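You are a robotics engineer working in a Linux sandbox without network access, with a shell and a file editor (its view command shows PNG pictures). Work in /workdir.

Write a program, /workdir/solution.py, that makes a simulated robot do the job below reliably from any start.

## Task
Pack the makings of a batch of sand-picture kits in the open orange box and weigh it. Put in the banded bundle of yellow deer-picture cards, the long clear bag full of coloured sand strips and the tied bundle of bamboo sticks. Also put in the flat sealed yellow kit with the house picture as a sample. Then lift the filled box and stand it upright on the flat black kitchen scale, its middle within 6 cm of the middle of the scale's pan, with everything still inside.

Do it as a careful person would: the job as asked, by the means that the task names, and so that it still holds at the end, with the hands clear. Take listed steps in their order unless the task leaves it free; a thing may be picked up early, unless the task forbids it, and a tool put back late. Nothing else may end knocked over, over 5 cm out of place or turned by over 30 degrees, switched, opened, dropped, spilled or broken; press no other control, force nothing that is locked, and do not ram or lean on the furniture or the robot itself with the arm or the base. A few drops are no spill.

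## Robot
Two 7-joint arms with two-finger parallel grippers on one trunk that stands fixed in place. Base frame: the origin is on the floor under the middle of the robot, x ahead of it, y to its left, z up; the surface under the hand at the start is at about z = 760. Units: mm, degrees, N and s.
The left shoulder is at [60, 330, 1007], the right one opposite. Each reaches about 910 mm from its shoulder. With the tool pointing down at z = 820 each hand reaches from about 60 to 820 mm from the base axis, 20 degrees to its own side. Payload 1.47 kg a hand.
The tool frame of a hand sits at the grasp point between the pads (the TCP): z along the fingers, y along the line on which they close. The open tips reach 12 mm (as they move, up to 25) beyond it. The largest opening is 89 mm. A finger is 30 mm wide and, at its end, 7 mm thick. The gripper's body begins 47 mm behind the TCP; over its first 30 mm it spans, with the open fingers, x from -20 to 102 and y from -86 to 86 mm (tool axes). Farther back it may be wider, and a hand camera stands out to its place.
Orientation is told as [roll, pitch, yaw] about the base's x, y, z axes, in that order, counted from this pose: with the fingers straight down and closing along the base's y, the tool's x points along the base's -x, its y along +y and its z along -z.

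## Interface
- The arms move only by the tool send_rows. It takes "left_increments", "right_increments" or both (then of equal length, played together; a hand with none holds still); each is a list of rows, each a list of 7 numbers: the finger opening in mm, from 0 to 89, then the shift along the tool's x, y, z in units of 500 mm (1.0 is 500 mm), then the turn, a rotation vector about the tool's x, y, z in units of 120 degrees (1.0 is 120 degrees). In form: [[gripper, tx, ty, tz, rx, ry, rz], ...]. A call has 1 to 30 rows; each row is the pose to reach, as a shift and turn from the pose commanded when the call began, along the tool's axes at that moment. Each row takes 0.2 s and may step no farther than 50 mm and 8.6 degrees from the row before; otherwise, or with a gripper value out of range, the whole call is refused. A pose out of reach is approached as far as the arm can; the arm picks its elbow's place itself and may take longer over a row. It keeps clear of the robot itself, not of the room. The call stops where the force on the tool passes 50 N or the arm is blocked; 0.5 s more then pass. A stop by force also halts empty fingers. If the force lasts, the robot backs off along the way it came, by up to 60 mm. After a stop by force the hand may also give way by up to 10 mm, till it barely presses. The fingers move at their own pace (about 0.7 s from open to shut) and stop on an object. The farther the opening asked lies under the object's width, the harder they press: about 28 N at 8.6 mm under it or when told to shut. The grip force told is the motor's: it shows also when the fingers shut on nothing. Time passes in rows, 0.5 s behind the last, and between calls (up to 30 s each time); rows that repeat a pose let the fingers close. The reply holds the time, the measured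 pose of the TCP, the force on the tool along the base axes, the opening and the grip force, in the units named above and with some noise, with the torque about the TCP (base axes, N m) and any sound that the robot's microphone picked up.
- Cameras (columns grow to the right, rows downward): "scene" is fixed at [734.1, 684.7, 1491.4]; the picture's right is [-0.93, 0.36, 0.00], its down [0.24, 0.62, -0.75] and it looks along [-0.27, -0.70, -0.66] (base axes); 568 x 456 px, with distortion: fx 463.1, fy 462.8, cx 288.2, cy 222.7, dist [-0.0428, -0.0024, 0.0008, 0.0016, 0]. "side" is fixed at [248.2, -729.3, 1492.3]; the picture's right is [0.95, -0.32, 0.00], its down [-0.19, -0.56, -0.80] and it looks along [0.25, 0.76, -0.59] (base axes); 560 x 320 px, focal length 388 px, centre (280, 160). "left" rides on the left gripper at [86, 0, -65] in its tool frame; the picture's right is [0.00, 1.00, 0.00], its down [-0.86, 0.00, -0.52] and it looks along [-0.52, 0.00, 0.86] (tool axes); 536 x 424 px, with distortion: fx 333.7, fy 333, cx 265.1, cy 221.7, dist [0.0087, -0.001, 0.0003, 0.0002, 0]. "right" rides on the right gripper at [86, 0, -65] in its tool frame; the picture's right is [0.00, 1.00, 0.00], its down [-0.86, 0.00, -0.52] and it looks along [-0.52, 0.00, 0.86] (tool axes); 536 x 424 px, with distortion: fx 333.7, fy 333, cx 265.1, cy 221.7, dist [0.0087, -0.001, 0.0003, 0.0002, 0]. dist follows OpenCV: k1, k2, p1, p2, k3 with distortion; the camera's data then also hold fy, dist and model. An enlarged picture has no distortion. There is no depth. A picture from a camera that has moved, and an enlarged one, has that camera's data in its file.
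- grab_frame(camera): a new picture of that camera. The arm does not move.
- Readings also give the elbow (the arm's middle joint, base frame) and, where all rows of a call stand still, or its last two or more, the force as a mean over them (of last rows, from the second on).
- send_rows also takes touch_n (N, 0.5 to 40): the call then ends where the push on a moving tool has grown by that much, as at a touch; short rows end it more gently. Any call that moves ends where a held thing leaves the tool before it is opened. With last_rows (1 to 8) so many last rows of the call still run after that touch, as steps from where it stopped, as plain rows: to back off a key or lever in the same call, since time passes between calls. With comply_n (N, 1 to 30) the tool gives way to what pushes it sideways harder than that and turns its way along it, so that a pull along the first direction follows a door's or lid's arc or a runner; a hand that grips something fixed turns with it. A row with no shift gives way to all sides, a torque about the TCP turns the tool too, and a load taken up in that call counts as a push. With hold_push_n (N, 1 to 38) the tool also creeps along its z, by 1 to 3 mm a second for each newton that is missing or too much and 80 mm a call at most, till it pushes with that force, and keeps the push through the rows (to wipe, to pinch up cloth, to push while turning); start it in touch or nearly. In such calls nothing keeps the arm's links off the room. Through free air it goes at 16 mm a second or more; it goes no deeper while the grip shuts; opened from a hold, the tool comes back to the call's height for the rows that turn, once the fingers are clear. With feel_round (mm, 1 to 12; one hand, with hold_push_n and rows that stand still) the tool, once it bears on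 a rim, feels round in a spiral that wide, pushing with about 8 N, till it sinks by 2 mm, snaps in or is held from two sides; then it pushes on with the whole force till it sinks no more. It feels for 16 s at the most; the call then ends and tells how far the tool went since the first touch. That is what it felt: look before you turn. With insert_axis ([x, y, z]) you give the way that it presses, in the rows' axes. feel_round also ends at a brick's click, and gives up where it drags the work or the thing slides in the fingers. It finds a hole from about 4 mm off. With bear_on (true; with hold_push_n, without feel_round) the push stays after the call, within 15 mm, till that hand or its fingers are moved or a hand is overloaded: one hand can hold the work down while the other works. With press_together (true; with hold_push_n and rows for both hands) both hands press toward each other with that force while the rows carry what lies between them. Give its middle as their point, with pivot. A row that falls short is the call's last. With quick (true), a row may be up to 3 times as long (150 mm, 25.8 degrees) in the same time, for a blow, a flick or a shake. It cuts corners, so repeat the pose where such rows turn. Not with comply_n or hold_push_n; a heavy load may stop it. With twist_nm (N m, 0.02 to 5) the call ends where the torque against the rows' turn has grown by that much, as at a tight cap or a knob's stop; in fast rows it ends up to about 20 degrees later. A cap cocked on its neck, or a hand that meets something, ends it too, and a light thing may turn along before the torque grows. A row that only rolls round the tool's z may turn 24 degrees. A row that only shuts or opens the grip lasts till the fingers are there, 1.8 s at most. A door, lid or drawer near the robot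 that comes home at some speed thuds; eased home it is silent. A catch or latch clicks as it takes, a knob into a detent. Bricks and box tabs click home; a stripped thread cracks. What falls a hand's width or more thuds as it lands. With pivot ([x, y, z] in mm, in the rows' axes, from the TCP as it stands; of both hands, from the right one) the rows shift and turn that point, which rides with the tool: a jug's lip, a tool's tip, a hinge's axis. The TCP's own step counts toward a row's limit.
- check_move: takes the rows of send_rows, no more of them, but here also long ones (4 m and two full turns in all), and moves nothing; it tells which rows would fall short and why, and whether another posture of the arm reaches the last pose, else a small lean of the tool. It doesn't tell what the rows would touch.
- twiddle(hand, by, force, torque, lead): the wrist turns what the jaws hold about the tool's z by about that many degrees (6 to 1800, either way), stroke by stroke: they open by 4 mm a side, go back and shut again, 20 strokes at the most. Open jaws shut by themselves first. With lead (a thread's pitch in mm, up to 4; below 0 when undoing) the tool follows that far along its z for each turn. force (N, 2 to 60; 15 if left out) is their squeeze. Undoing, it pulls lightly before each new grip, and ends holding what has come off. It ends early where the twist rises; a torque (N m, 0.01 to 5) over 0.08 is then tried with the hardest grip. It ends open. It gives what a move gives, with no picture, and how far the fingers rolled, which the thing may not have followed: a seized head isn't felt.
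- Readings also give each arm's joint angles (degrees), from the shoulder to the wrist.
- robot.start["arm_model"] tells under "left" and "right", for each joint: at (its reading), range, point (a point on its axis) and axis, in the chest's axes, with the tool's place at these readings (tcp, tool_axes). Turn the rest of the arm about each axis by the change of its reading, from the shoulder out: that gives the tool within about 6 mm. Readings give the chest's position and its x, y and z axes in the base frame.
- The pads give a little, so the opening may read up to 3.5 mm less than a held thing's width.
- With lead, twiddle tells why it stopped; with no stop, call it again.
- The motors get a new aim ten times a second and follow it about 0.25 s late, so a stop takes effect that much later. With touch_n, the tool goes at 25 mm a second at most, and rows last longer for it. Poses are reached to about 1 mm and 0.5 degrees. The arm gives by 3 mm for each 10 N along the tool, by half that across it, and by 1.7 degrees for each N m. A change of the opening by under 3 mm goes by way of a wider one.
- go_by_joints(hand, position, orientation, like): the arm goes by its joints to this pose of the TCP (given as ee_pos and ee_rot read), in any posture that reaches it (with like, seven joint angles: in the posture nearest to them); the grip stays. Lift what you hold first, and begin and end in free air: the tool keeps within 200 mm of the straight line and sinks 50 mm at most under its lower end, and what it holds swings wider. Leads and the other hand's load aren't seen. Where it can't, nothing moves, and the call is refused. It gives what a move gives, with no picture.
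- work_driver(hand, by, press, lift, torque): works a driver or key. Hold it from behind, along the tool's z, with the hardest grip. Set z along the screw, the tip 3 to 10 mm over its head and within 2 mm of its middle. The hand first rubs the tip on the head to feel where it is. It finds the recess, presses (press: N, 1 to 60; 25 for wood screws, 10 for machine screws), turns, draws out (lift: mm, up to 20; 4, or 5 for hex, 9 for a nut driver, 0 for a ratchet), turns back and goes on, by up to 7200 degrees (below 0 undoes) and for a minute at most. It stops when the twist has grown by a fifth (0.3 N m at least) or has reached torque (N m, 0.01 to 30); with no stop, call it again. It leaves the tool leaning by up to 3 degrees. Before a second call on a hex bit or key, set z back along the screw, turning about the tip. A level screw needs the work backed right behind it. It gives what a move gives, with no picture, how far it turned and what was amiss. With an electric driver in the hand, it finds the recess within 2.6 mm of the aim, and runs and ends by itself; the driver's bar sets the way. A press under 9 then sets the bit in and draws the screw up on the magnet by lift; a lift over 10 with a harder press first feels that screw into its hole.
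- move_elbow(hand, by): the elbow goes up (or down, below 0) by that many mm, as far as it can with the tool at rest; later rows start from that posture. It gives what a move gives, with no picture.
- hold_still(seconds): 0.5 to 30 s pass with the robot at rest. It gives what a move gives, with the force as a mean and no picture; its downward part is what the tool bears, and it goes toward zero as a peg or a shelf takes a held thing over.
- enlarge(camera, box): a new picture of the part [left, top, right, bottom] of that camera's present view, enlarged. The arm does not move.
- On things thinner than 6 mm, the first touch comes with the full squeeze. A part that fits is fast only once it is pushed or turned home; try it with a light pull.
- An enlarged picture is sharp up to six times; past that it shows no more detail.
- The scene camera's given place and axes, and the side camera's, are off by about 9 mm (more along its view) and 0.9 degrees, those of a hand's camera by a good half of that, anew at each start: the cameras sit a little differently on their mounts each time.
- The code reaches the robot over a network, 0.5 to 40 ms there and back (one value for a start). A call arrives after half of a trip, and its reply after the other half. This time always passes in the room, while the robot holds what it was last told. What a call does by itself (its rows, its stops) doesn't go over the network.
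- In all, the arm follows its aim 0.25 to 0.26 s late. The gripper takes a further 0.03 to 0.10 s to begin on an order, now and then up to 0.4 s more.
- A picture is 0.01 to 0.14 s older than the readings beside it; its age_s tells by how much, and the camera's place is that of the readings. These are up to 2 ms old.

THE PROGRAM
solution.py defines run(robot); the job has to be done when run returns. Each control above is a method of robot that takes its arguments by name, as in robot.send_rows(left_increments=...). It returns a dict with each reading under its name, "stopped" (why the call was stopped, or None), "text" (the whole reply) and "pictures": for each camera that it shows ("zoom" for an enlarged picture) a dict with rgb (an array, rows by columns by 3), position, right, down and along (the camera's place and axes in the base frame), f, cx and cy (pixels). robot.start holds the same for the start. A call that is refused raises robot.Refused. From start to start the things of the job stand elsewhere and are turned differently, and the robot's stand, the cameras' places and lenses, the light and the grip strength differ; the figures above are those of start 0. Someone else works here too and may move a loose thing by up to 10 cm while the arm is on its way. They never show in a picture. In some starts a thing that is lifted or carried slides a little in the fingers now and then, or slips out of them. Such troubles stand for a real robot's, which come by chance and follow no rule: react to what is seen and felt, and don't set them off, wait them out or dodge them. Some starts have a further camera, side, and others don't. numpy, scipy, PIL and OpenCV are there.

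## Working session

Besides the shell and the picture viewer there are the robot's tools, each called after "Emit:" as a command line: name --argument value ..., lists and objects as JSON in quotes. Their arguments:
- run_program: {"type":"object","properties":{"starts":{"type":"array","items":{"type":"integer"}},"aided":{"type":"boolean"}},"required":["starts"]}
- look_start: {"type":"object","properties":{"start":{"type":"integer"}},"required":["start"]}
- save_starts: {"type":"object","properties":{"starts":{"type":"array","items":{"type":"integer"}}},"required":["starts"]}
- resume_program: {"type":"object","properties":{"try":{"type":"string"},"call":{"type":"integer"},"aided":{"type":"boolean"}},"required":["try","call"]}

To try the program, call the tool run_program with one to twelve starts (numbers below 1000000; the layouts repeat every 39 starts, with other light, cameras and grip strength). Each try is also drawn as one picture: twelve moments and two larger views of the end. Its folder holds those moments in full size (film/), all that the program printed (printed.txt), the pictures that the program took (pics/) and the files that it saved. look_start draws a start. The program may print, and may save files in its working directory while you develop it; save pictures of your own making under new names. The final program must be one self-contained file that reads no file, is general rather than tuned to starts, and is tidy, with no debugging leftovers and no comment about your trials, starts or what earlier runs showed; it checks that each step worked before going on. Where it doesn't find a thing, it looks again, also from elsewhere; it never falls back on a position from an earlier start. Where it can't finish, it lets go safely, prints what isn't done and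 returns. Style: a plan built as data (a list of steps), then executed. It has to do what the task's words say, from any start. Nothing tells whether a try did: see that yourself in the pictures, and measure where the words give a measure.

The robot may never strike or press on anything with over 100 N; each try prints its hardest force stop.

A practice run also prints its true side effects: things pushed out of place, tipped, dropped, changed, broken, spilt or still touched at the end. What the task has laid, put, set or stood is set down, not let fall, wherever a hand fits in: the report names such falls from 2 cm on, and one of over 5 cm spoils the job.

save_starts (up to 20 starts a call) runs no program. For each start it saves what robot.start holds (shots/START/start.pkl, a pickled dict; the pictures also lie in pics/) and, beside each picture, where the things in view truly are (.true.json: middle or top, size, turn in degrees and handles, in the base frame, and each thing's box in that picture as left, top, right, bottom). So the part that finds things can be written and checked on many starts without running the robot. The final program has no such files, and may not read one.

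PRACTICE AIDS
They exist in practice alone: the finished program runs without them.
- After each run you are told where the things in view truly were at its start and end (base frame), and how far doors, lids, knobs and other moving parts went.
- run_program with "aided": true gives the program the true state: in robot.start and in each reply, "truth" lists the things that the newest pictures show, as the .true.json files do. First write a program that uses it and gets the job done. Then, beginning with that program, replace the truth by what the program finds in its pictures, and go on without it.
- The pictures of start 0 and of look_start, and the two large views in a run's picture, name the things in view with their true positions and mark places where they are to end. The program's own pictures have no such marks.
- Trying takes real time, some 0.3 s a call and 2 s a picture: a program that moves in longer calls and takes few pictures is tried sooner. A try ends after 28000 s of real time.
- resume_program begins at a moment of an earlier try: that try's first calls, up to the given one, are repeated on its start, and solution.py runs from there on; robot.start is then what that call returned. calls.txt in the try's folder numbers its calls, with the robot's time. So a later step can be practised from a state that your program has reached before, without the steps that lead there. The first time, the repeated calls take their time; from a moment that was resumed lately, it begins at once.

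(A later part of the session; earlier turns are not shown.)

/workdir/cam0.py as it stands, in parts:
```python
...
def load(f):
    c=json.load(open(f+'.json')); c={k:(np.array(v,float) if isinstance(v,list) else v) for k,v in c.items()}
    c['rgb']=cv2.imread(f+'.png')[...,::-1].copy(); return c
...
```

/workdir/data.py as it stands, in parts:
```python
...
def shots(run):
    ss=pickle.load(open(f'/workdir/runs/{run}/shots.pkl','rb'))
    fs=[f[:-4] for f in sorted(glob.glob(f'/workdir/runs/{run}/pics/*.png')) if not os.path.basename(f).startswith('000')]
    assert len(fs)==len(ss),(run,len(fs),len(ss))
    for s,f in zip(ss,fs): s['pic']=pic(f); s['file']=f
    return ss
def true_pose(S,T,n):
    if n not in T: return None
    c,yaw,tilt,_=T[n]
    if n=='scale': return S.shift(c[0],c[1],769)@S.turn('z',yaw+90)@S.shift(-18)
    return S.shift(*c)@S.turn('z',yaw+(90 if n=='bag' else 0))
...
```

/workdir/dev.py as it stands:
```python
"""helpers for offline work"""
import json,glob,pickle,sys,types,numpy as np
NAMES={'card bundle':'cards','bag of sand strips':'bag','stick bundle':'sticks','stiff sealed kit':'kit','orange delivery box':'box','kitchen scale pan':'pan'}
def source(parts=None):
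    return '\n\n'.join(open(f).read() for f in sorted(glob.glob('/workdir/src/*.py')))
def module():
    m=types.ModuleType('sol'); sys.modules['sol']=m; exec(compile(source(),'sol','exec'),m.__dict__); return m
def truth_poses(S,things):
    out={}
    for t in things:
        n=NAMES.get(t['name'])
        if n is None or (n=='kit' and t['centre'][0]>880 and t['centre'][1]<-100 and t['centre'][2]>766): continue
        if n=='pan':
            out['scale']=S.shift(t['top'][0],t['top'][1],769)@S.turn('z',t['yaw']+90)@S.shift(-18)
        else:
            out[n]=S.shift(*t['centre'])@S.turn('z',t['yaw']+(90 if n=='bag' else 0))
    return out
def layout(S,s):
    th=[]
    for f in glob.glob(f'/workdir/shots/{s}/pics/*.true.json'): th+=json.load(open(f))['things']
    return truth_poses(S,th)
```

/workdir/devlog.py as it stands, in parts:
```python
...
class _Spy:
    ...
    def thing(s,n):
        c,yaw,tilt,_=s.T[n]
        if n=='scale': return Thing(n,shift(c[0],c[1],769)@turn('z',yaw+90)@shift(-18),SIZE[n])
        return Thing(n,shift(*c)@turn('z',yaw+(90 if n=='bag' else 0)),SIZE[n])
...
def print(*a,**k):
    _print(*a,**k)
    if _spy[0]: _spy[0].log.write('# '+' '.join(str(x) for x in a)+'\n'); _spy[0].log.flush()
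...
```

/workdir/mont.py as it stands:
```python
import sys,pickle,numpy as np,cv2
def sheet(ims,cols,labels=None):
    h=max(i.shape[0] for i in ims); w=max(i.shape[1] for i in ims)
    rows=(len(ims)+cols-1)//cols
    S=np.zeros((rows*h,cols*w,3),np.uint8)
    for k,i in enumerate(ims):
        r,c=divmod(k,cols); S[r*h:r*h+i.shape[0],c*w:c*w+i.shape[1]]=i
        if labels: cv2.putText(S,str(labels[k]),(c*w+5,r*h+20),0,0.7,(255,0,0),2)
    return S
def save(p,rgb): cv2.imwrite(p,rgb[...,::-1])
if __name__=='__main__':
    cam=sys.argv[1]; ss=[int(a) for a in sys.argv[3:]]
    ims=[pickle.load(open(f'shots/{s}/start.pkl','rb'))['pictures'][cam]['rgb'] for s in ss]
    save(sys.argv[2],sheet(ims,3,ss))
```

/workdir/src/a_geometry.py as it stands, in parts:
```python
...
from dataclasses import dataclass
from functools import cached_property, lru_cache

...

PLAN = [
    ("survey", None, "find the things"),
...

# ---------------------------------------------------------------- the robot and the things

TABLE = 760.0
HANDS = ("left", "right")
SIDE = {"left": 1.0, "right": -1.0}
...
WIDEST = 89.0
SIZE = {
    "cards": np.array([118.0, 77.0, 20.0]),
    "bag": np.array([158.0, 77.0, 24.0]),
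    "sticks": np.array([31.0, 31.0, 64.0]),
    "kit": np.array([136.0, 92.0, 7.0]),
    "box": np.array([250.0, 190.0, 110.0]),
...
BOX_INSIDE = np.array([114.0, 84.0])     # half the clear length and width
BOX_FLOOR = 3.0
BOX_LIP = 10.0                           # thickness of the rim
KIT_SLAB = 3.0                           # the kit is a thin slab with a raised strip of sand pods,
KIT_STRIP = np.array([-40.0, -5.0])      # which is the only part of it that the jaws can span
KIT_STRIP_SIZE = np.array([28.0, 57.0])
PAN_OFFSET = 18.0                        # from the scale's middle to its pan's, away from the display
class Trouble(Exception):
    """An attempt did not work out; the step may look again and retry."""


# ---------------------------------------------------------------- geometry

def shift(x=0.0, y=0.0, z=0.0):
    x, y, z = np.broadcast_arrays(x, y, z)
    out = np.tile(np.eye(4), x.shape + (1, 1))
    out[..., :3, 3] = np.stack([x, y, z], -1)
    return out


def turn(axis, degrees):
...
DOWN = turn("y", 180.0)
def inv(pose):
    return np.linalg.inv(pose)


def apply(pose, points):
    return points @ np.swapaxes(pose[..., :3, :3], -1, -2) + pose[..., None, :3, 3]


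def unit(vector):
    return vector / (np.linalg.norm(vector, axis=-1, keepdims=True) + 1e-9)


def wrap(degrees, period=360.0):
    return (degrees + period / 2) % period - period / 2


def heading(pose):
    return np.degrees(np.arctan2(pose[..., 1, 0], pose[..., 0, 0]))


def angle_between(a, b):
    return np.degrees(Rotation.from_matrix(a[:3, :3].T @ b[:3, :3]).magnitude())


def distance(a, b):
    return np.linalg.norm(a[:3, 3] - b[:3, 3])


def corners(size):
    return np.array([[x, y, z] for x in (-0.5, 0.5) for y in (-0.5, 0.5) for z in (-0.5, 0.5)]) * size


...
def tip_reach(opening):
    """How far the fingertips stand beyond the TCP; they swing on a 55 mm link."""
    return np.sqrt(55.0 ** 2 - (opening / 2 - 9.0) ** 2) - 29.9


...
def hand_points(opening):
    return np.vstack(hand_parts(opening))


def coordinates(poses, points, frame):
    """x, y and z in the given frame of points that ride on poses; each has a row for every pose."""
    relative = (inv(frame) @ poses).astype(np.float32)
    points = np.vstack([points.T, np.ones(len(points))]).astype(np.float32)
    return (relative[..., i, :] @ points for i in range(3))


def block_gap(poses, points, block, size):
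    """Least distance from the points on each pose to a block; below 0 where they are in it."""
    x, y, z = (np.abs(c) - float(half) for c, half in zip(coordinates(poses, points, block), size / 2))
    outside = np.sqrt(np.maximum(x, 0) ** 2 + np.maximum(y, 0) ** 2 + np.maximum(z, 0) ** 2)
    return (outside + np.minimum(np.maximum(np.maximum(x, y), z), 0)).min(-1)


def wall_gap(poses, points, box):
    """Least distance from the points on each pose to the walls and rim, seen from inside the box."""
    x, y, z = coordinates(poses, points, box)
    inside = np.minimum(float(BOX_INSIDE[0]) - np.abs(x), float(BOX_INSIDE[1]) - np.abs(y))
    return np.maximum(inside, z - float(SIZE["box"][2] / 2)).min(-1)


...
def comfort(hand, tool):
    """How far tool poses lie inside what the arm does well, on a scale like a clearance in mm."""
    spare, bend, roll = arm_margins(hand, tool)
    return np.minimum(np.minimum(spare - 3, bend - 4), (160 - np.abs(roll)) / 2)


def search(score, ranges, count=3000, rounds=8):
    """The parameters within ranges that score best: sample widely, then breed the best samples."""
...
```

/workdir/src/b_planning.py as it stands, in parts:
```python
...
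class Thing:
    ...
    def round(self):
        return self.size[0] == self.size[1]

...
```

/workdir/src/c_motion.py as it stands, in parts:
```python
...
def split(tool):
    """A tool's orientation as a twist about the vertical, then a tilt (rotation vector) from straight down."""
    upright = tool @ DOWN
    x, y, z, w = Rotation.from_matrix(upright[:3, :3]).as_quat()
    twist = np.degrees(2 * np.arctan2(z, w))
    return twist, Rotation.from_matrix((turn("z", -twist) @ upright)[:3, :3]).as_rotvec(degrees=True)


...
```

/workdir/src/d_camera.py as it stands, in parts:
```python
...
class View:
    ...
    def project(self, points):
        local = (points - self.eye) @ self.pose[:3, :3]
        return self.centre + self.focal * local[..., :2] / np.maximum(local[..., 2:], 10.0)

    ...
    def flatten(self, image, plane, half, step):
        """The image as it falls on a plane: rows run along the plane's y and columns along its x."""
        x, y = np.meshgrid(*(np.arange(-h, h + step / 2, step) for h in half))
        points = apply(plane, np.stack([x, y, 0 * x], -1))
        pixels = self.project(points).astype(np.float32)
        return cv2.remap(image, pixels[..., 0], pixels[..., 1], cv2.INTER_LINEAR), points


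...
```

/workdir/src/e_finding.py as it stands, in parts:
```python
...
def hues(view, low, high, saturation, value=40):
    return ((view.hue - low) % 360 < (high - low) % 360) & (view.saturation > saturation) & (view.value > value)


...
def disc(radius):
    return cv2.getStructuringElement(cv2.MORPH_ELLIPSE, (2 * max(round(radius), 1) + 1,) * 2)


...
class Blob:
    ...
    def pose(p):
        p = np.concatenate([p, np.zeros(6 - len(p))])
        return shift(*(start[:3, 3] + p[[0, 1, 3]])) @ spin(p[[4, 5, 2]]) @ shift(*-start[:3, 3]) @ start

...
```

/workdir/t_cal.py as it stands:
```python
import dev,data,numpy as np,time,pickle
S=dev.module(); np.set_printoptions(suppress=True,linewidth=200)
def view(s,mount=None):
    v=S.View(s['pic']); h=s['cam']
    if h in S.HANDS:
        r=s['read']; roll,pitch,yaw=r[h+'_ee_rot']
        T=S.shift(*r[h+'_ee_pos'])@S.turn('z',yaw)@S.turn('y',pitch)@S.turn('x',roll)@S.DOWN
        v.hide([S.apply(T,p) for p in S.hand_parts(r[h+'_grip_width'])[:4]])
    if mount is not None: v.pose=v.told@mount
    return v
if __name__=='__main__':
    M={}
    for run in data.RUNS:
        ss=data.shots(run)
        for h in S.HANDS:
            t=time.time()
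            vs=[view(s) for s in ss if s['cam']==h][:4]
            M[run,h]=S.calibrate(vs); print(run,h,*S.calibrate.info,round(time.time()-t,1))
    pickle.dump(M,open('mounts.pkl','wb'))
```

View /workdir/v/a.png

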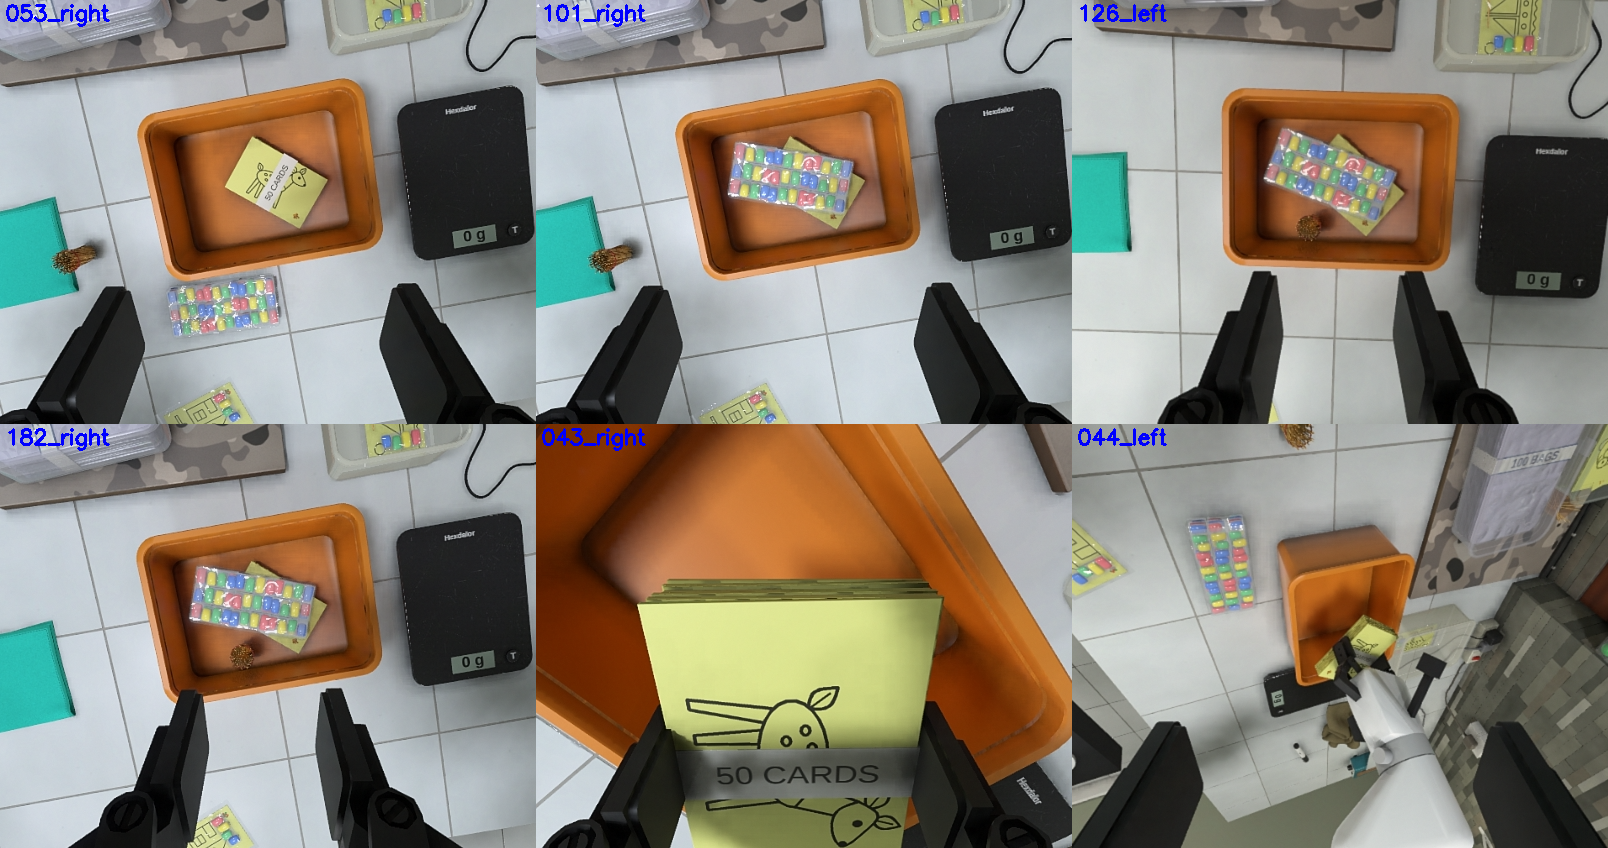

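```bash
cd /workdir && cat > t_g.py <<'E'
import dev,data,numpy as np,cv2,sys,pickle
from t_cal import S,view
from mont import sheet,save
M=pickle.load(open('mounts.pkl','rb'))
ims=[]
for run in data.RUNS[:8]:
    ss=data.shots(run)[:8]
    bare=0;seen=0
    for s in ss:
        v=view(s,M[run,s['cam']])
        pale=((v.saturation<0.13)&(v.value>105)).astype(np.uint8)
        pale=cv2.morphologyEx(cv2.morphologyEx(pale,cv2.MORPH_CLOSE,S.disc(2)),cv2.MORPH_OPEN,S.disc(5))
        bare=bare+v.flatten(pale&v.clear,S.shift(620,0,760),(450,640),3)[0].astype(int)
        seen=seen+v.flatten(v.clear,S.shift(620,0,760),(450,640),3)[0].astype(int)
    im=np.zeros(bare.shape+(3,),np.uint8); im[...,0]=(bare>0)*255; im[...,1]=bare/np.maximum(seen,1)*255; im[...,2]=(seen>0)*120
    for n in S.SIZE:
        P=data.true_pose(S,ss[-1]['truth'],n); c=S.apply(P,S.corners(S.SIZE[n]))[:,:2]
        cv2.polylines(im,[cv2.convexHull(((c-[170,-640])/3).round().astype(np.int32))],True,(0,255,255),1)
    ims.append(im)
save('v/a.png',sheet(ims,4))
E
OMP_NUM_THREADS=1 python3 t_g.py; OMP_NUM_THREADS=1 python3 t_find.py | grep -v "\.5-\|<\.5" | cut -c1-200; python3 - <<'E'
import dev,numpy as np
S=dev.module()
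L=[dev.layout(S,s) for s in range(39)]
for n in S.SIZE:
    P=np.array([l[n] for l in L if n in l]); print(n,len(P),P[:,:2,3].min(0),P[:,:2,3].max(0),np.percentile(S.wrap(S.heading(P)-90,180),[0,50,100]).round())
E
```

```text
cards time 0.06 well visible 57 missed [('1', '032_right', 'hover cards')]
    whole>.7 55 median [ 0.7 -0.7  0.5] d50/90/max [1.5 3.1 4.2] yaw [0.5 1.  1.2] whole/vis min 0.75 0.72 []
    inspect 9 median [ 0.8 -0.7  0.4] d50/90/max [1.7 2.4 2.6] yaw [0.4 0.7 0.8] whole/vis min 0.87 0.85 []
    hover/watch 8 median [ 0.7 -0.7  0.2] d50/90/max [1.2 2.8 4.2] yaw [0.2 0.7 0.8] whole/vis min 0.44 0.59 []
bag time 0.04 well visible 79 missed []
    whole>.7 78 median [ 0.3 -0.6  0.7] d50/90/max [1.3 2.6 5. ] yaw [0.7 1.4 2.1] whole/vis min 0.7 0.67 []
    inspect 9 median [ 0.1 -0.6  0.9] d50/90/max [1.3 2.  2.9] yaw [0.9 1.2 1.3] whole/vis min 0.7 0.69 []
    hover/watch 8 median [ 0.8 -0.7  0.2] d50/90/max [1.7 5.3 6.2] yaw [0.4 0.9 1. ] whole/vis min 0.21 0.68 [('13', '/032_left')]
sticks time 0.01 well visible 70 missed []
    whole>.7 70 median [ 0.1 -0.1  0. ] d50/90/max [1.9 3.4 4.8] yaw [0. 0. 0.] whole/vis min 0.71 0.68 []
    inspect 10 median [ 0.4 -0.8  0. ] d50/90/max [1.6 2.5 3.1] yaw [0. 0. 0.] whole/vis min 0.96 0.87 []
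    hover/watch 10 median [-0.4 -0.7  0. ] d50/90/max [2.  3.1 4.6] yaw [0. 0. 0.] whole/vis min 0.71 0.68 []
kit time 0.05 well visible 59 missed [('0', '034_right', 'watch'), ('0', '055_right', 'watch'), ('1', '/043_left', 'hover bag'), ('17', '061_right', 'watch'), ('23', '035_right', 'watch'), ('23', '056
    whole>.7 60 median [-0.5  0.  -0. ] d50/90/max [1.  2.3 3.1] yaw [0.2 0.4 0.5] whole/vis min 0.7 0.81 []
    inspect 6 median [-0.3  0.  -0.1] d50/90/max [1.  1.6 2.2] yaw [0.2 0.3 0.4] whole/vis min 0.98 0.96 []
    hover/watch 6 median [-0.2  0.4 -0.1] d50/90/max [1.3 2.3 3. ] yaw [0.1 0.4 0.5] whole/vis min 0.56 0.84 []
box time 0.02 well visible 49 missed []
    whole>.7 47 median [ 0.3  0.7 -0.2] d50/90/max [1.8 4.5 8. ] yaw [0.3 1.  2. ] whole/vis min 0.75 0.78 [('32', '/037_left')]
    inspect 15 median [ 0.3  0.6 -0.2] d50/90/max [1.2 2.4 2.5] yaw [0.3 0.6 0.7] whole/vis min 0.96 0.95 []
    hover/watch 15 median [1.2 1.  0. ] d50/90/max [3.4 4.9 8. ] yaw [0.5 1.5 2. ] whole/vis min 0.57 0.55 [('32', '/037_left')]
scale time 0.02 well visible 36 missed []
    whole>.7 35 median [ 1.  -0.5  0.1] d50/90/max [1.5 4.2 6.8] yaw [0.1 0.3 0.5] whole/vis min 0.71 0.75 [('1', '019_right')]
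    inspect 10 median [ 0.5 -0.8  0.1] d50/90/max [1.3 1.6 2.9] yaw [0.1 0.3 0.3] whole/vis min 0.5 0.49 []
cards 39 [ 336. -409.] [ 555. -110.] [-90. -15.  86.]
bag 39 [ 349. -158.] [599. 138.] [-88.   4.  85.]
sticks 39 [560. 153.] [865. 338.] [-90.  23.  87.]
kit 39 [329.  61.] [596. 466.] [-89.   2.  75.]
box 39 [648. -61.] [807. 144.] [-88.   0.  86.]
scale 39 [ 650. -290.] [ 750. -190.] [-90. -90. -90.]
```

View /workdir/v/a.png

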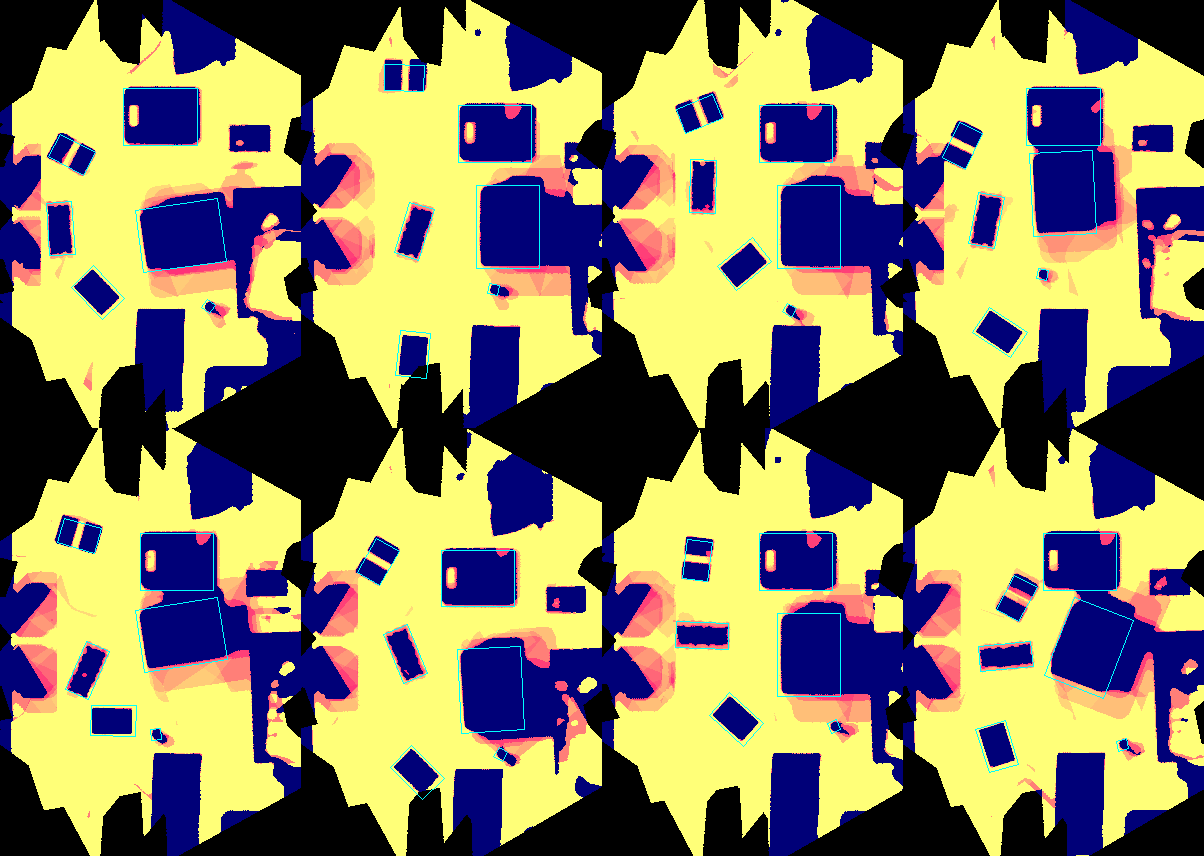

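```bash
cd /workdir && python3 - <<'E'
s=open('src/a_geometry.py').read()
a=s.index('PLAN = ['); b=s.index('# ---------------------------------------------------------------- the robot')
s=s[:a]+'''
@dataclass(frozen=True)
class Step:
    action: str
    thing: str
    words: str
    needs: tuple = ()


SURVEY = Step("survey", "", "find the things on the table")
PACKING = (
    Step("pack", "cards", "put the bundle of deer cards in the box", (SURVEY,)),
    Step("pack", "bag", "put the bag of sand strips in the box", (SURVEY,)),
    Step("pack", "sticks", "put the bundle of bamboo sticks in the box", (SURVEY,)),
    Step("pack", "kit", "put the sealed house kit in the box", (SURVEY,)),
)
PLAN = [SURVEY, *PACKING, Step("weigh", "box", "stand the filled box on the scale", PACKING)]
ROUNDS, ATTEMPTS = 2, 10

'''+s[b:]
s=s.replace('''    """An attempt did not work out; the step may look again and retry."""
''','''    """An attempt did not work out; the step may look again and retry."""


class Impasse(Trouble):
    """Another attempt is of no use as things stand."""
''')
s=s.replace('''def distance(a, b):''','''def slant(pose):
    return np.degrees(np.arccos(np.clip(np.abs(pose[..., 2, 2]), 0, 1)))


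def distance(a, b):''')
s=s.replace('''    return np.minimum(np.minimum(spare - 3, bend - 4), (160 - np.abs(roll)) / 2)''','''    crossing = (SIDE[hand] * tool[..., 1, 3] + 230) / 3
    return np.min([spare - 3, bend - 4, (160 - np.abs(roll)) / 2, crossing], axis=0)''')
open('src/a_geometry.py','w').write(s)
E
cat > src/b_planning.py <<'E'
# ---------------------------------------------------------------- planning grasps and places

ENOUGH, AMPLE = 2.0, 10.0                # the least clearance to go by, and one beyond which more is worth little
CARRY = TABLE + SIZE["box"][2] + 25.0    # underside of a thing on its way over the rim
HANDY = np.array([540.0, 0.0])           # where both hands work with ease
BOX_LIFT = 80.0                          # held by one wall, the box hangs askew and needs this much
BOX_OPENING = 34.0


class Thing:
    """A thing with its own frame; pose and size describe it as it lies, with z the axis that points up."""

    def __init__(self, name, frame):
        self.name, self.frame = name, frame
        axes = frame[:3, :3]
        up = int(np.argmax(np.abs(axes[2])))
        length, width = sorted({0, 1, 2} - {up}, key=lambda axis: -SIZE[name][axis])
        x, z = axes[:, length], axes[:, up] * np.sign(axes[2, up])
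        if name == "sticks" and up != 2:
            z = unit([0, 0, 1] - x * x[2])
        self.pose = frame.copy()
        self.pose[:3, :3] = np.column_stack([x, np.cross(z, x), z])
        self.size = SIZE[name][[length, width, up]]
        self.middle = frame[:3, 3]
        half_height = np.abs(self.pose[2, :3]) @ self.size / 2
        self.bottom, self.top = self.middle[2] - half_height, self.middle[2] + half_height
        self.round = self.size[0] == self.size[1]
        self.too_wide = self.size[1] > WIDEST

    @property
    def outline(self):
        if not self.round:
            return outline(self.size)
        ring = apply(turn("z", np.arange(0, 360, 30)), np.array([[0.5, 0, -0.5], [0.5, 0, 0.5]]) * self.size)
        return ring.reshape(-1, 3)

    def moved(self, motion):
        return Thing(self.name, motion @ self.frame)

    def lies_over(self, box):
        return np.all(np.abs((inv(box.pose) @ self.pose)[:2, 3]) < BOX_INSIDE)

    def lies_in(self, box):
        return self.lies_over(box) and self.middle[2] < box.top - 20

    def gap_to(self, other, poses):
        """The level distance between this thing, were it at these poses, and another."""
        tall = [1, 1, 30]
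        return np.minimum(block_gap(poses, self.outline, other.pose, other.size * tall),
                          block_gap(other.pose, other.outline, poses, self.size * tall))


@dataclass
class Grasp:
    hand: str
    tool: np.ndarray     # the tool's pose in the thing's pose
    width: float         # what the jaws close on
    score: float = 0.0

    @property
    def opening(self):
        return min(WIDEST, self.width + 20)

    @property
    def release(self):
        return min(WIDEST, self.width + 8)


def worth(margin):
    return np.minimum(margin, AMPLE) + 0.1 * np.clip(margin - AMPLE, 0, 15) + 2 * np.minimum(margin - 6, 0)


def best_of(parts, ranges, count=3000):
    """Search for a good clearance together with a reward: the parameters, their score and clearance."""
    def score(p):
        margin, reward = parts(p)
        return worth(margin) + reward

    p, value = search(score, ranges, count)
    return p[None], value, parts(p[None])[0][0]


def grasp_family(thing, flip):
    """The ways to hold a thing from above: width, parameter ranges and a map from those to tool poses.

    The parameters are the turn round the thing, the pitch, the shift along it and the grip's depth.
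    """
    if thing.too_wide:
        width = KIT_STRIP_SIZE[1]
        height = KIT_SLAB + tip_reach(width) - thing.size[2] / 2
        tool = shift(*KIT_STRIP, height) @ turn("z", flip) @ DOWN
        return width, [(0, 0)] * 4, lambda p: np.tile(tool, (len(p), 1, 1))
    width, deepest = thing.size[1], min(38.0, thing.size[2] - 3.0)

    def tools(p):
        pitch = np.radians(p[:, 1])
        height = thing.size[2] / 2 - p[:, 3] + tip_reach(width - 3) * np.cos(pitch) + 16 * np.abs(np.sin(pitch))
        return turn("z", flip + p[:, 0]) @ shift(p[:, 2] + 10 * np.sin(pitch), 0, height) @ turn("y", p[:, 1]) @ DOWN

    swing, along = (90.0, 0.0) if thing.round else (0.0, thing.size[0] * 0.2)
    return width, [(-swing, swing), (-40, 40), (-along, along), (min(24.0, deepest - 5), deepest)], tools


def raised(tool, underside):
    """Tool poses lifted so far that a thing with its underside at this height clears the rim."""
    return shift(z=max(CARRY - underside, 20.0)) @ tool


def arm_margin(hand, tool, underside):
    return np.minimum(comfort(hand, tool), comfort(hand, raised(tool, underside)) + 8)


def pick_margin(hand, tool, opening, thing, box, others):
    """Least clearance of the hand at these tool poses, and of the arm to its limits."""
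    points = hand_points(opening)
    margin = wall_gap(tool, points, box.pose) if thing.lies_in(box) else block_gap(tool, points, box.pose, box.size)
    above_table = list(coordinates(tool, points, shift(z=TABLE)))[2]
    margin = np.minimum(margin, (above_table + np.where(points[:, 2] > 0, 8, -8)).min(-1))
    for other in others:
        if distance(other.pose, thing.pose) < 280:
            margin = np.minimum(margin, block_gap(tool, points, other.pose, other.size) + 3)
    return np.minimum(margin + 1, arm_margin(hand, tool, thing.bottom))


def place_ranges(thing):
    """A place is given by x, y and turn in the box, and by a slight lean for where reach is short."""
    lean = 0.0 if thing.size[2] > 35 else 12.0
    return [(-half, half) for half in (*BOX_INSIDE, 180.0, lean, lean)]


def place_poses(p, thing, box, base):
    """Poses in the box with the thing's lowest corner on the base, or on the floor if there is none."""
    lean = turn("x", p[:, 3]) @ turn("y", p[:, 4])
    height = np.abs(lean[:, 2, :3]) @ thing.size / 2
    level = base.top if base else box.bottom + BOX_FLOOR
    return box.pose @ shift(p[:, 0], p[:, 1], level + height - box.middle[2]) @ turn("z", p[:, 2]) @ lean


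def place_score(grasp, p, thing, box, contents, base):
    """Least clearance when laying the thing down this way, and a small reward for doing it neatly."""
    poses = place_poses(p, thing, box, base)
    tool, points = poses @ grasp.tool, hand_points(grasp.release)
    level = base.top if base else box.bottom
    margin = np.minimum(wall_gap(tool, points, box.pose), wall_gap(poses, thing.outline, box.pose))
    room, neat = np.full(len(p), 30.0), -0.7 * np.hypot(p[:, 3], p[:, 4])
    for other in contents:
        if other is base:
            off = np.abs((inv(other.pose) @ poses)[:, :2, 3])
            margin = np.minimum(margin, (other.size[:2] / 2 - off).min(-1) - 5)
            neat = neat + 0.1 * min(level - box.bottom, 50)
        elif other.top > level + 2:
            room = np.minimum(room, thing.gap_to(other, poses))
            margin = np.minimum(margin, block_gap(tool, points, other.pose, other.size) + 3)
    margin = np.minimum(np.minimum(margin, room + 2), arm_margin(grasp.hand, tool, level))
    if thing.size[1] > 60:
        neat = neat - 0.03 * np.hypot(p[:, 0], p[:, 1])
    return margin, neat + 0.05 * room


def bases_for(thing, box, contents):
    """What a thing may be laid on: the floor, and for a flat thing also the things already in."""
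    low = [other for other in contents if other.top + thing.size[2] < box.top - 10]
    flat = [other for other in low if other.size[2] < 35 and slant(other.pose) < 10]
    return [None] + (flat + [other for other in low if other not in flat and not other.round] if thing.size[2] < 35 else [])


def can_pick(hand, thing, flip, box, others):
    width, ranges, tools = grasp_family(thing, flip)
    opening = Grasp(hand, None, width).opening
    return search(lambda p: pick_margin(hand, thing.pose @ tools(p), opening, thing, box, others), ranges, 400, 4)[1] > ENOUGH


def plan_grasps(hands, thing, box, contents, others):
    """Grasps, best first, with which the thing can both be taken up and be laid in the box."""
    found = []
    for hand, flip in product(hands, (0.0, 180.0)):
        if not can_pick(hand, thing, flip, box, others):
            continue
        width, ranges, tools = grasp_family(thing, flip)
        for base in bases_for(thing, box, contents):
            def parts(p):
                grasp = Grasp(hand, tools(p), width)
                margin, neat = place_score(grasp, p[:, 4:], thing, box, contents, base)
                margin = np.minimum(margin, pick_margin(hand, thing.pose @ grasp.tool, grasp.opening, thing, box, others))
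                return margin, neat - 0.04 * np.abs(p[:, 1]) - 0.1 * np.abs(p[:, 2]) + 0.3 * p[:, 3]

            p, score, margin = best_of(parts, ranges + place_ranges(thing))
            if margin > ENOUGH:
                found.append(Grasp(hand, tools(p)[0], width, score + 0.005 * SIDE[hand] * thing.middle[1]))
    return sorted(found, key=lambda grasp: -grasp.score)


def plan_place(thing, grasp, box, contents):
    """Where in the box to lay a held thing: its pose there, or None if there is no room."""
    found = []
    for base in bases_for(thing, box, contents):
        p, score, margin = best_of(lambda p: place_score(grasp, p, thing, box, contents, base), place_ranges(thing))
        if margin > 0:
            found.append((score, place_poses(p, thing, box, base)[0]))
    return max(found, key=lambda place: place[0])[1] if found else None


def plan_slide(thing, others, reach, wish):
    """A shift over the table that takes a thing clear of others and, by the weight wish, to where it is handy.

    It never leads away from the handy middle, since the rim of the workspace is not known to be free.
    """
    def away(p):
        return np.linalg.norm(thing.middle[:2] + p - HANDY, axis=-1) - np.linalg.norm(thing.middle[:2] - HANDY)

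    def score(p):
        value = -wish * away(p) - 0.1 * np.linalg.norm(p, axis=-1) - np.maximum(away(p) - 15, 0)
        for other in others:
            start, half, end = (thing.gap_to(other, shift(*(share * p).T) @ thing.pose) for share in (0, 0.5, 1))
            value = value + np.minimum(end - 32, 0) + 5 * np.minimum(half - np.minimum(start, 10), 0)
        return value

    return search(score, [(-reach, reach)] * 2, 1000, 5)[0]


def plan_fingertip(thing, slide, box, others):
    """A hand and its pose, with shut fingers on top of a thing, from which it can draw the thing along."""
    found = []
    for hand in HANDS:
        def tools(p):
            return (thing.pose @ shift(p[:, 0], p[:, 1], thing.size[2] / 2) @ turn("z", p[:, 2]) @ turn("y", p[:, 3])
                    @ DOWN @ shift(z=-tip_reach(0.0)))

        def parts(p):
            margin = np.minimum(pick_margin(hand, tools(p), 0.0, thing, box, others), comfort(hand, shift(*slide) @ tools(p)))
            return margin, -0.1 * np.abs(p[:, [0, 1, 3]]).sum(-1)

        p, score, margin = best_of(parts, [(-half, half) for half in (*thing.size[:2] * 0.25, 180, 25)], 1000)
        if margin > ENOUGH:
            found.append((score, hand, tools(p)[0]))
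    return max(found, key=lambda option: option[0])[1:] if found else (None, None)


def way_to_scale(box, scale, way_round):
    """Poses for the carried box: drawn in from what stands behind it, turned, and over the pan."""
    end = scale.pose @ shift(PAN_OFFSET + 8, 0, (scale.size[2] + box.size[2]) / 2) @ turn("z", 90 + way_round)
    level = TABLE + box.size[2] / 2 + BOX_LIFT
    lifted = shift(*box.middle[:2], level) @ turn("z", heading(box.pose))
    over = shift(z=level - end[2, 3]) @ end
    if distance(lifted, over) < 90:
        return [lifted, over, end]
    near = min(lifted[0, 3], over[0, 3]) - 35
    drawn = shift(min(near - lifted[0, 3], -45)) @ lifted
    turned = shift(near - over[0, 3], 0.4 * (lifted[1, 3] - over[1, 3])) @ over
    return [lifted, drawn, turned, over, end]


def plan_box_grasps(box, ways, others):
    """Grips on a long wall, best first, each with one of the ways along which it can take the box."""
    found = []
    for hand, wall, flip, way in product(HANDS, (0, 180), (0, 180), ways):
        def tools(p):
            return (turn("z", wall) @ shift(p[:, 0], (box.size[1] - BOX_LIP) / 2, box.size[2] / 2 - 12)
                    @ turn("z", flip) @ turn("y", p[:, 1]) @ DOWN)

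        def parts(p):
            margins = [comfort(hand, pose @ tools(p)) for pose in [box.pose, shift(z=70) @ box.pose] + way]
            margins += [block_gap(box.pose @ tools(p), hand_points(BOX_OPENING), other.pose, other.size) + 6 for other in others]
            return np.min(margins, axis=0), -0.15 * np.abs(p[:, 0]) - 0.08 * np.abs(p[:, 1])

        p, score, margin = best_of(parts, [(-45, 45), (-30, 30)], 300)
        if margin > ENOUGH:
            found.append((Grasp(hand, tools(p)[0], BOX_LIP, score - 0.03 * angle_between(box.pose, way[-1])), way))
    return sorted(found, key=lambda option: -option[0].score)
E
sed -i 's/^from functools import cached_property, lru_cache/from functools import cached_property, lru_cache\nfrom itertools import product/' src/a_geometry.py
cat > t_plan.py <<'E'
import dev,sys,time,numpy as np
from multiprocessing import Pool
S=dev.module(); np.set_printoptions(suppress=True,linewidth=200)
PERT=len(sys.argv)>1
def one(s):
    L=dev.layout(S,s%39); T={n:S.Thing(n,p) for n,p in L.items()}; out=[]; t0=time.time()
    rng=np.random.default_rng(s)
    if PERT:
        n=rng.choice(['cards','bag','sticks','kit','box','box'])
        for _ in range(50):
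            a=rng.uniform(0,6.3); d=rng.uniform(30,100); c=T[n].moved(S.shift(d*np.cos(a),d*np.sin(a)))
            if min(c.gap_to(o,c.pose) for o in T.values() if o.name!=n)>5 and (n!='box' or c.middle[0]<T['scale'].middle[0]+90): T[n]=c; break
    packed=[]
    for n in ('cards','bag','sticks','kit'):
        for k in range(4):
            th,box=T[n],T['box']; con=[T[m] for m in packed]; oth=[o for o in T.values() if o.name not in(n,'box')]
            g=S.plan_grasps(S.HANDS,th,box,con,oth)
            if g:
                P=S.plan_place(th,g[0],box,con)
                if P is None: out.append(n+':NOPLACE'); break
                lean=S.slant(P)
                T[n]=S.Thing(n,S.shift(*P[:3,3])@S.turn('z',S.heading(P))); packed.append(n)
                if lean>3: out.append(f'{n}:lean{lean:.0f}')
                break
            if any(S.can_pick(h,th,f,box,oth) for h in S.HANDS for f in(0,180)):
                d=S.plan_slide(box,[o for o in T.values() if o.name!='box' and o.name not in packed],110,0.6)
                gs=S.plan_box_grasps(box,[[S.shift(*d)@box.pose]],con)
                out.append(f'{n}:pull{d.round()}{"" if gs else "NOGRIP"}')
                for m in packed+['box']: T[m]=T[m].moved(S.shift(*d))
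            else:
                d=S.plan_slide(th,oth+[box],60,0.15); h,_=S.plan_fingertip(th,d,box,oth)
                out.append(f'{n}:nudge{d.round()}{h}'); T[n]=th.moved(S.shift(*d))
        else: out.append(n+':FAIL')
    gs=S.plan_box_grasps(T['box'],[S.way_to_scale(T['box'],T['scale'],w) for w in(0,180)],[T[m] for m in packed])
    if not gs: out.append('NOBOXGRIP')
    else: out.append(f'box:{gs[0][0].hand[0]} turn{S.angle_between(T["box"].pose,gs[0][1][-1]):.0f} s{gs[0][0].score:.0f}')
    return s,T['box'].middle[:2].round(),out,round(time.time()-t0)
for r in Pool(2).imap(one,range(int(sys.argv[1]),int(sys.argv[2])) if PERT else range(39)): print(*r)
E
OMP_NUM_THREADS=1 timeout 570 python3 t_plan.py
```

```text
multiprocessing.pool.RemoteTraceback: 
"""
Traceback (most recent call last):
  File "/workdir/t_plan.py", line 34, in one
    gs=S.plan_box_grasps(T['box'],[S.way_to_scale(T['box'],T['scale'],w) for w in(0,180)],[T[m] for m in packed])
TypeError: plan_box_grasps() missing 1 required positional argument: 'others'
"""

The above exception was the direct cause of the following exception:

Traceback (most recent call last):
  File "/workdir/t_plan.py", line 38, in <module>
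    for r in Pool(2).imap(one,range(int(sys.argv[1]),int(sys.argv[2])) if PERT else range(39)): print(*r)
             ~~~~~~~~~~~~^^^^^^^^^^^^^^^^^^^^^^^^^^^^^^^^^^^^^^^^^^^^^^^^^^^^^^^^^^^^^^^^^^^^^
TypeError: plan_box_grasps() missing 1 required positional argument: 'others'
```

```bash
cd /workdir && mv src/f_job.py old_job.py && OMP_NUM_THREADS=1 timeout 570 python3 t_plan.py
```

```text
0 [711.  66.] ['box:r turn82 s8'] 2
1 [790.  40.] ['cards:lean14', 'kit:lean11', 'box:r turn0 s3'] 2
2 [739. -39.] ['bag:lean3', 'box:r turn16 s10'] 2
3 [740.  40.] ['box:r turn0 s10'] 2
4 [690. -10.] ['bag:lean3', 'box:r turn0 s11'] 2
5 [755.  -5.] ['bag:nudge[-46.  29.]left', 'bag:lean5', 'box:r turn1 s10'] 3
6 [740.  40.] ['bag:lean6', 'box:r turn0 s10'] 2
7 [695.  14.] ['box:r turn15 s11'] 2
8 [741. -36.] ['kit:lean3', 'box:r turn13 s10'] 3
9 [690. -10.] ['bag:lean8', 'box:r turn0 s10'] 2
10 [693. 103.] ['box:r turn1 s10'] 2
11 [690. -10.] ['box:r turn0 s11'] 2
12 [653. 119.] ['box:r turn92 s8'] 2
13 [790.  40.] ['cards:lean12', 'bag:lean3', 'kit:lean7', 'box:r turn0 s4'] 2
14 [665.  35.] ['box:r turn62 s9'] 2
15 [752.  70.] ['box:r turn94 s6'] 2
16 [690.  40.] ['box:r turn0 s11'] 2
17 [648. -61.] ['box:r turn3 s11'] 2
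18 [738. 127.] ['bag:lean3', 'box:r turn8 s8'] 2
19 [689.  40.] ['bag:lean3', 'box:r turn7 s11'] 2
20 [712. -20.] ['bag:lean3', 'box:r turn81 s9'] 2
21 [723.  25.] ['box:r turn6 s11'] 2
22 [671.  96.] ['box:r turn71 s9'] 2
23 [738. 144.] ['box:r turn3 s8'] 2
24 [757.  96.] ['bag:lean3', 'box:r turn86 s6'] 2
25 [729.  56.] ['bag:lean3', 'box:r turn95 s7'] 2
26 [656.  47.] ['bag:lean5', 'box:r turn82 s8'] 2
27 [790.  40.] ['bag:lean5', 'kit:lean11', 'box:r turn0 s4'] 2
28 [740.  40.] ['bag:lean4', 'box:r turn0 s10'] 2
29 [727.  18.] ['bag:lean5', 'box:r turn21 s10'] 2
30 [705. -42.] ['box:r turn9 s11'] 2
31 [683. 117.] ['bag:lean3', 'box:r turn4 s10'] 2
32 [790. -10.] ['kit:lean17', 'box:r turn0 s6'] 3
33 [706.   0.] ['bag:lean3', 'box:r turn0 s11'] 2
34 [685.   2.] ['box:r turn0 s11'] 3
35 [790.  40.] ['kit:lean11', 'box:r turn0 s2'] 2
36 [695.  85.] ['box:r turn83 s8'] 2
37 [690.  40.] ['bag:lean5', 'box:r turn0 s11'] 3
38 [807. -52.] ['bag:lean10', 'kit:lean17', 'box:r turn6 s5'] 2
```

```bash
cd /workdir && cat > t_r.py <<'E'
import dev,data,numpy as np,cv2,sys,pickle
from t_cal import S,view
from mont import sheet,save
M=pickle.load(open('mounts.pkl','rb'))
ims=[]
def show(v):
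    detail=np.abs(v.value-cv2.GaussianBlur(v.value,(0,0),2.0))/(v.value+10)
    r=cv2.blur(detail,(7,7))
    m=S.hues(v,18,42,0.35,25)&(r>0.022)
    m2=cv2.morphologyEx(cv2.morphologyEx(m.astype(np.uint8),cv2.MORPH_CLOSE,S.disc(1)),cv2.MORPH_OPEN,S.disc(5))
    im=np.clip(v.rgb,0,255).astype(np.uint8); im[m]=(0,0,255); im[m2>0]=(255,0,255); return im
ss=data.shots('009_start9')
for s in ss:
    if s['file'].split('/')[-1][:3] in('126','182','201'): ims.append(show(view(s)))
for run in ('014_start17','014_start23','014_start0'):
    ims+=[show(view(s)) for s in data.shots(run) if s.get('tag')=='inspect sticks']
save('v/a.png',sheet(ims,3))
E
OMP_NUM_THREADS=1 python3 t_r.py
```

```text
(no output)
```

View /workdir/v/a.png

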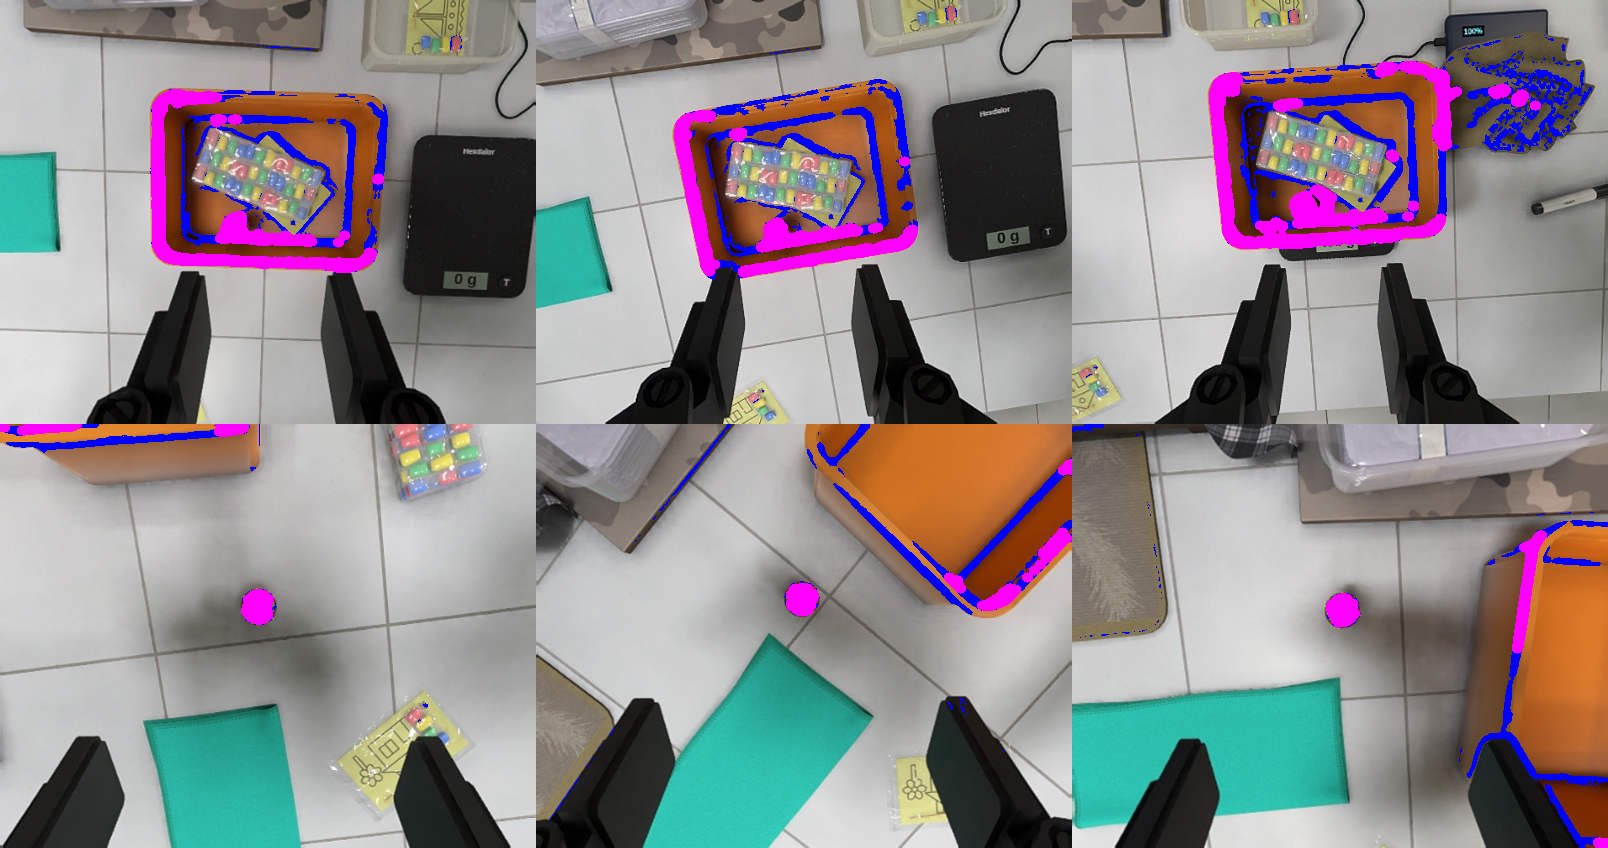

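```bash
cd /workdir && cat > t_r.py <<'E'
import dev,data,numpy as np,cv2,sys,pickle
from t_cal import S,view
from mont import sheet,save
ims=[]
def show(v,c):
    g=v.rgb[...,1]
    g=cv2.GaussianBlur(g,(0,0),0.5)
    t=np.minimum(cv2.blur(cv2.morphologyEx(g,cv2.MORPH_TOPHAT,S.disc(2)),(5,5)),cv2.blur(cv2.morphologyEx(g,cv2.MORPH_BLACKHAT,S.disc(2)),(5,5)))
    x,y=np.round(v.project(c)).astype(int); sl=np.s_[max(y-70,0):y+70,x-95:x+95]
    out=[np.clip(v.rgb,0,255).astype(np.uint8)]+[cv2.applyColorMap(np.clip(a,0,255).astype(np.uint8),cv2.COLORMAP_JET)[...,::-1] for a in((v.hue-15)*10,v.saturation*255,t*50)]
    return [cv2.resize(o[sl],None,fx=2,fy=2,interpolation=cv2.INTER_NEAREST) for o in out]
for s in data.shots('009_start9'):
    if s['file'].split('/')[-1][:3] in('126','201'): ims+=show(view(s),np.array(s['truth']['box'][0])-[20,0,0])
for run in ('014_start17',):
    for s in data.shots(run):
        if s.get('tag')=='inspect sticks': ims+=show(view(s),np.array(s['truth']['sticks'][0]))
save('v/a.png',sheet(ims,4))
E
OMP_NUM_THREADS=1 python3 t_r.py
```

```text
(no output)
```

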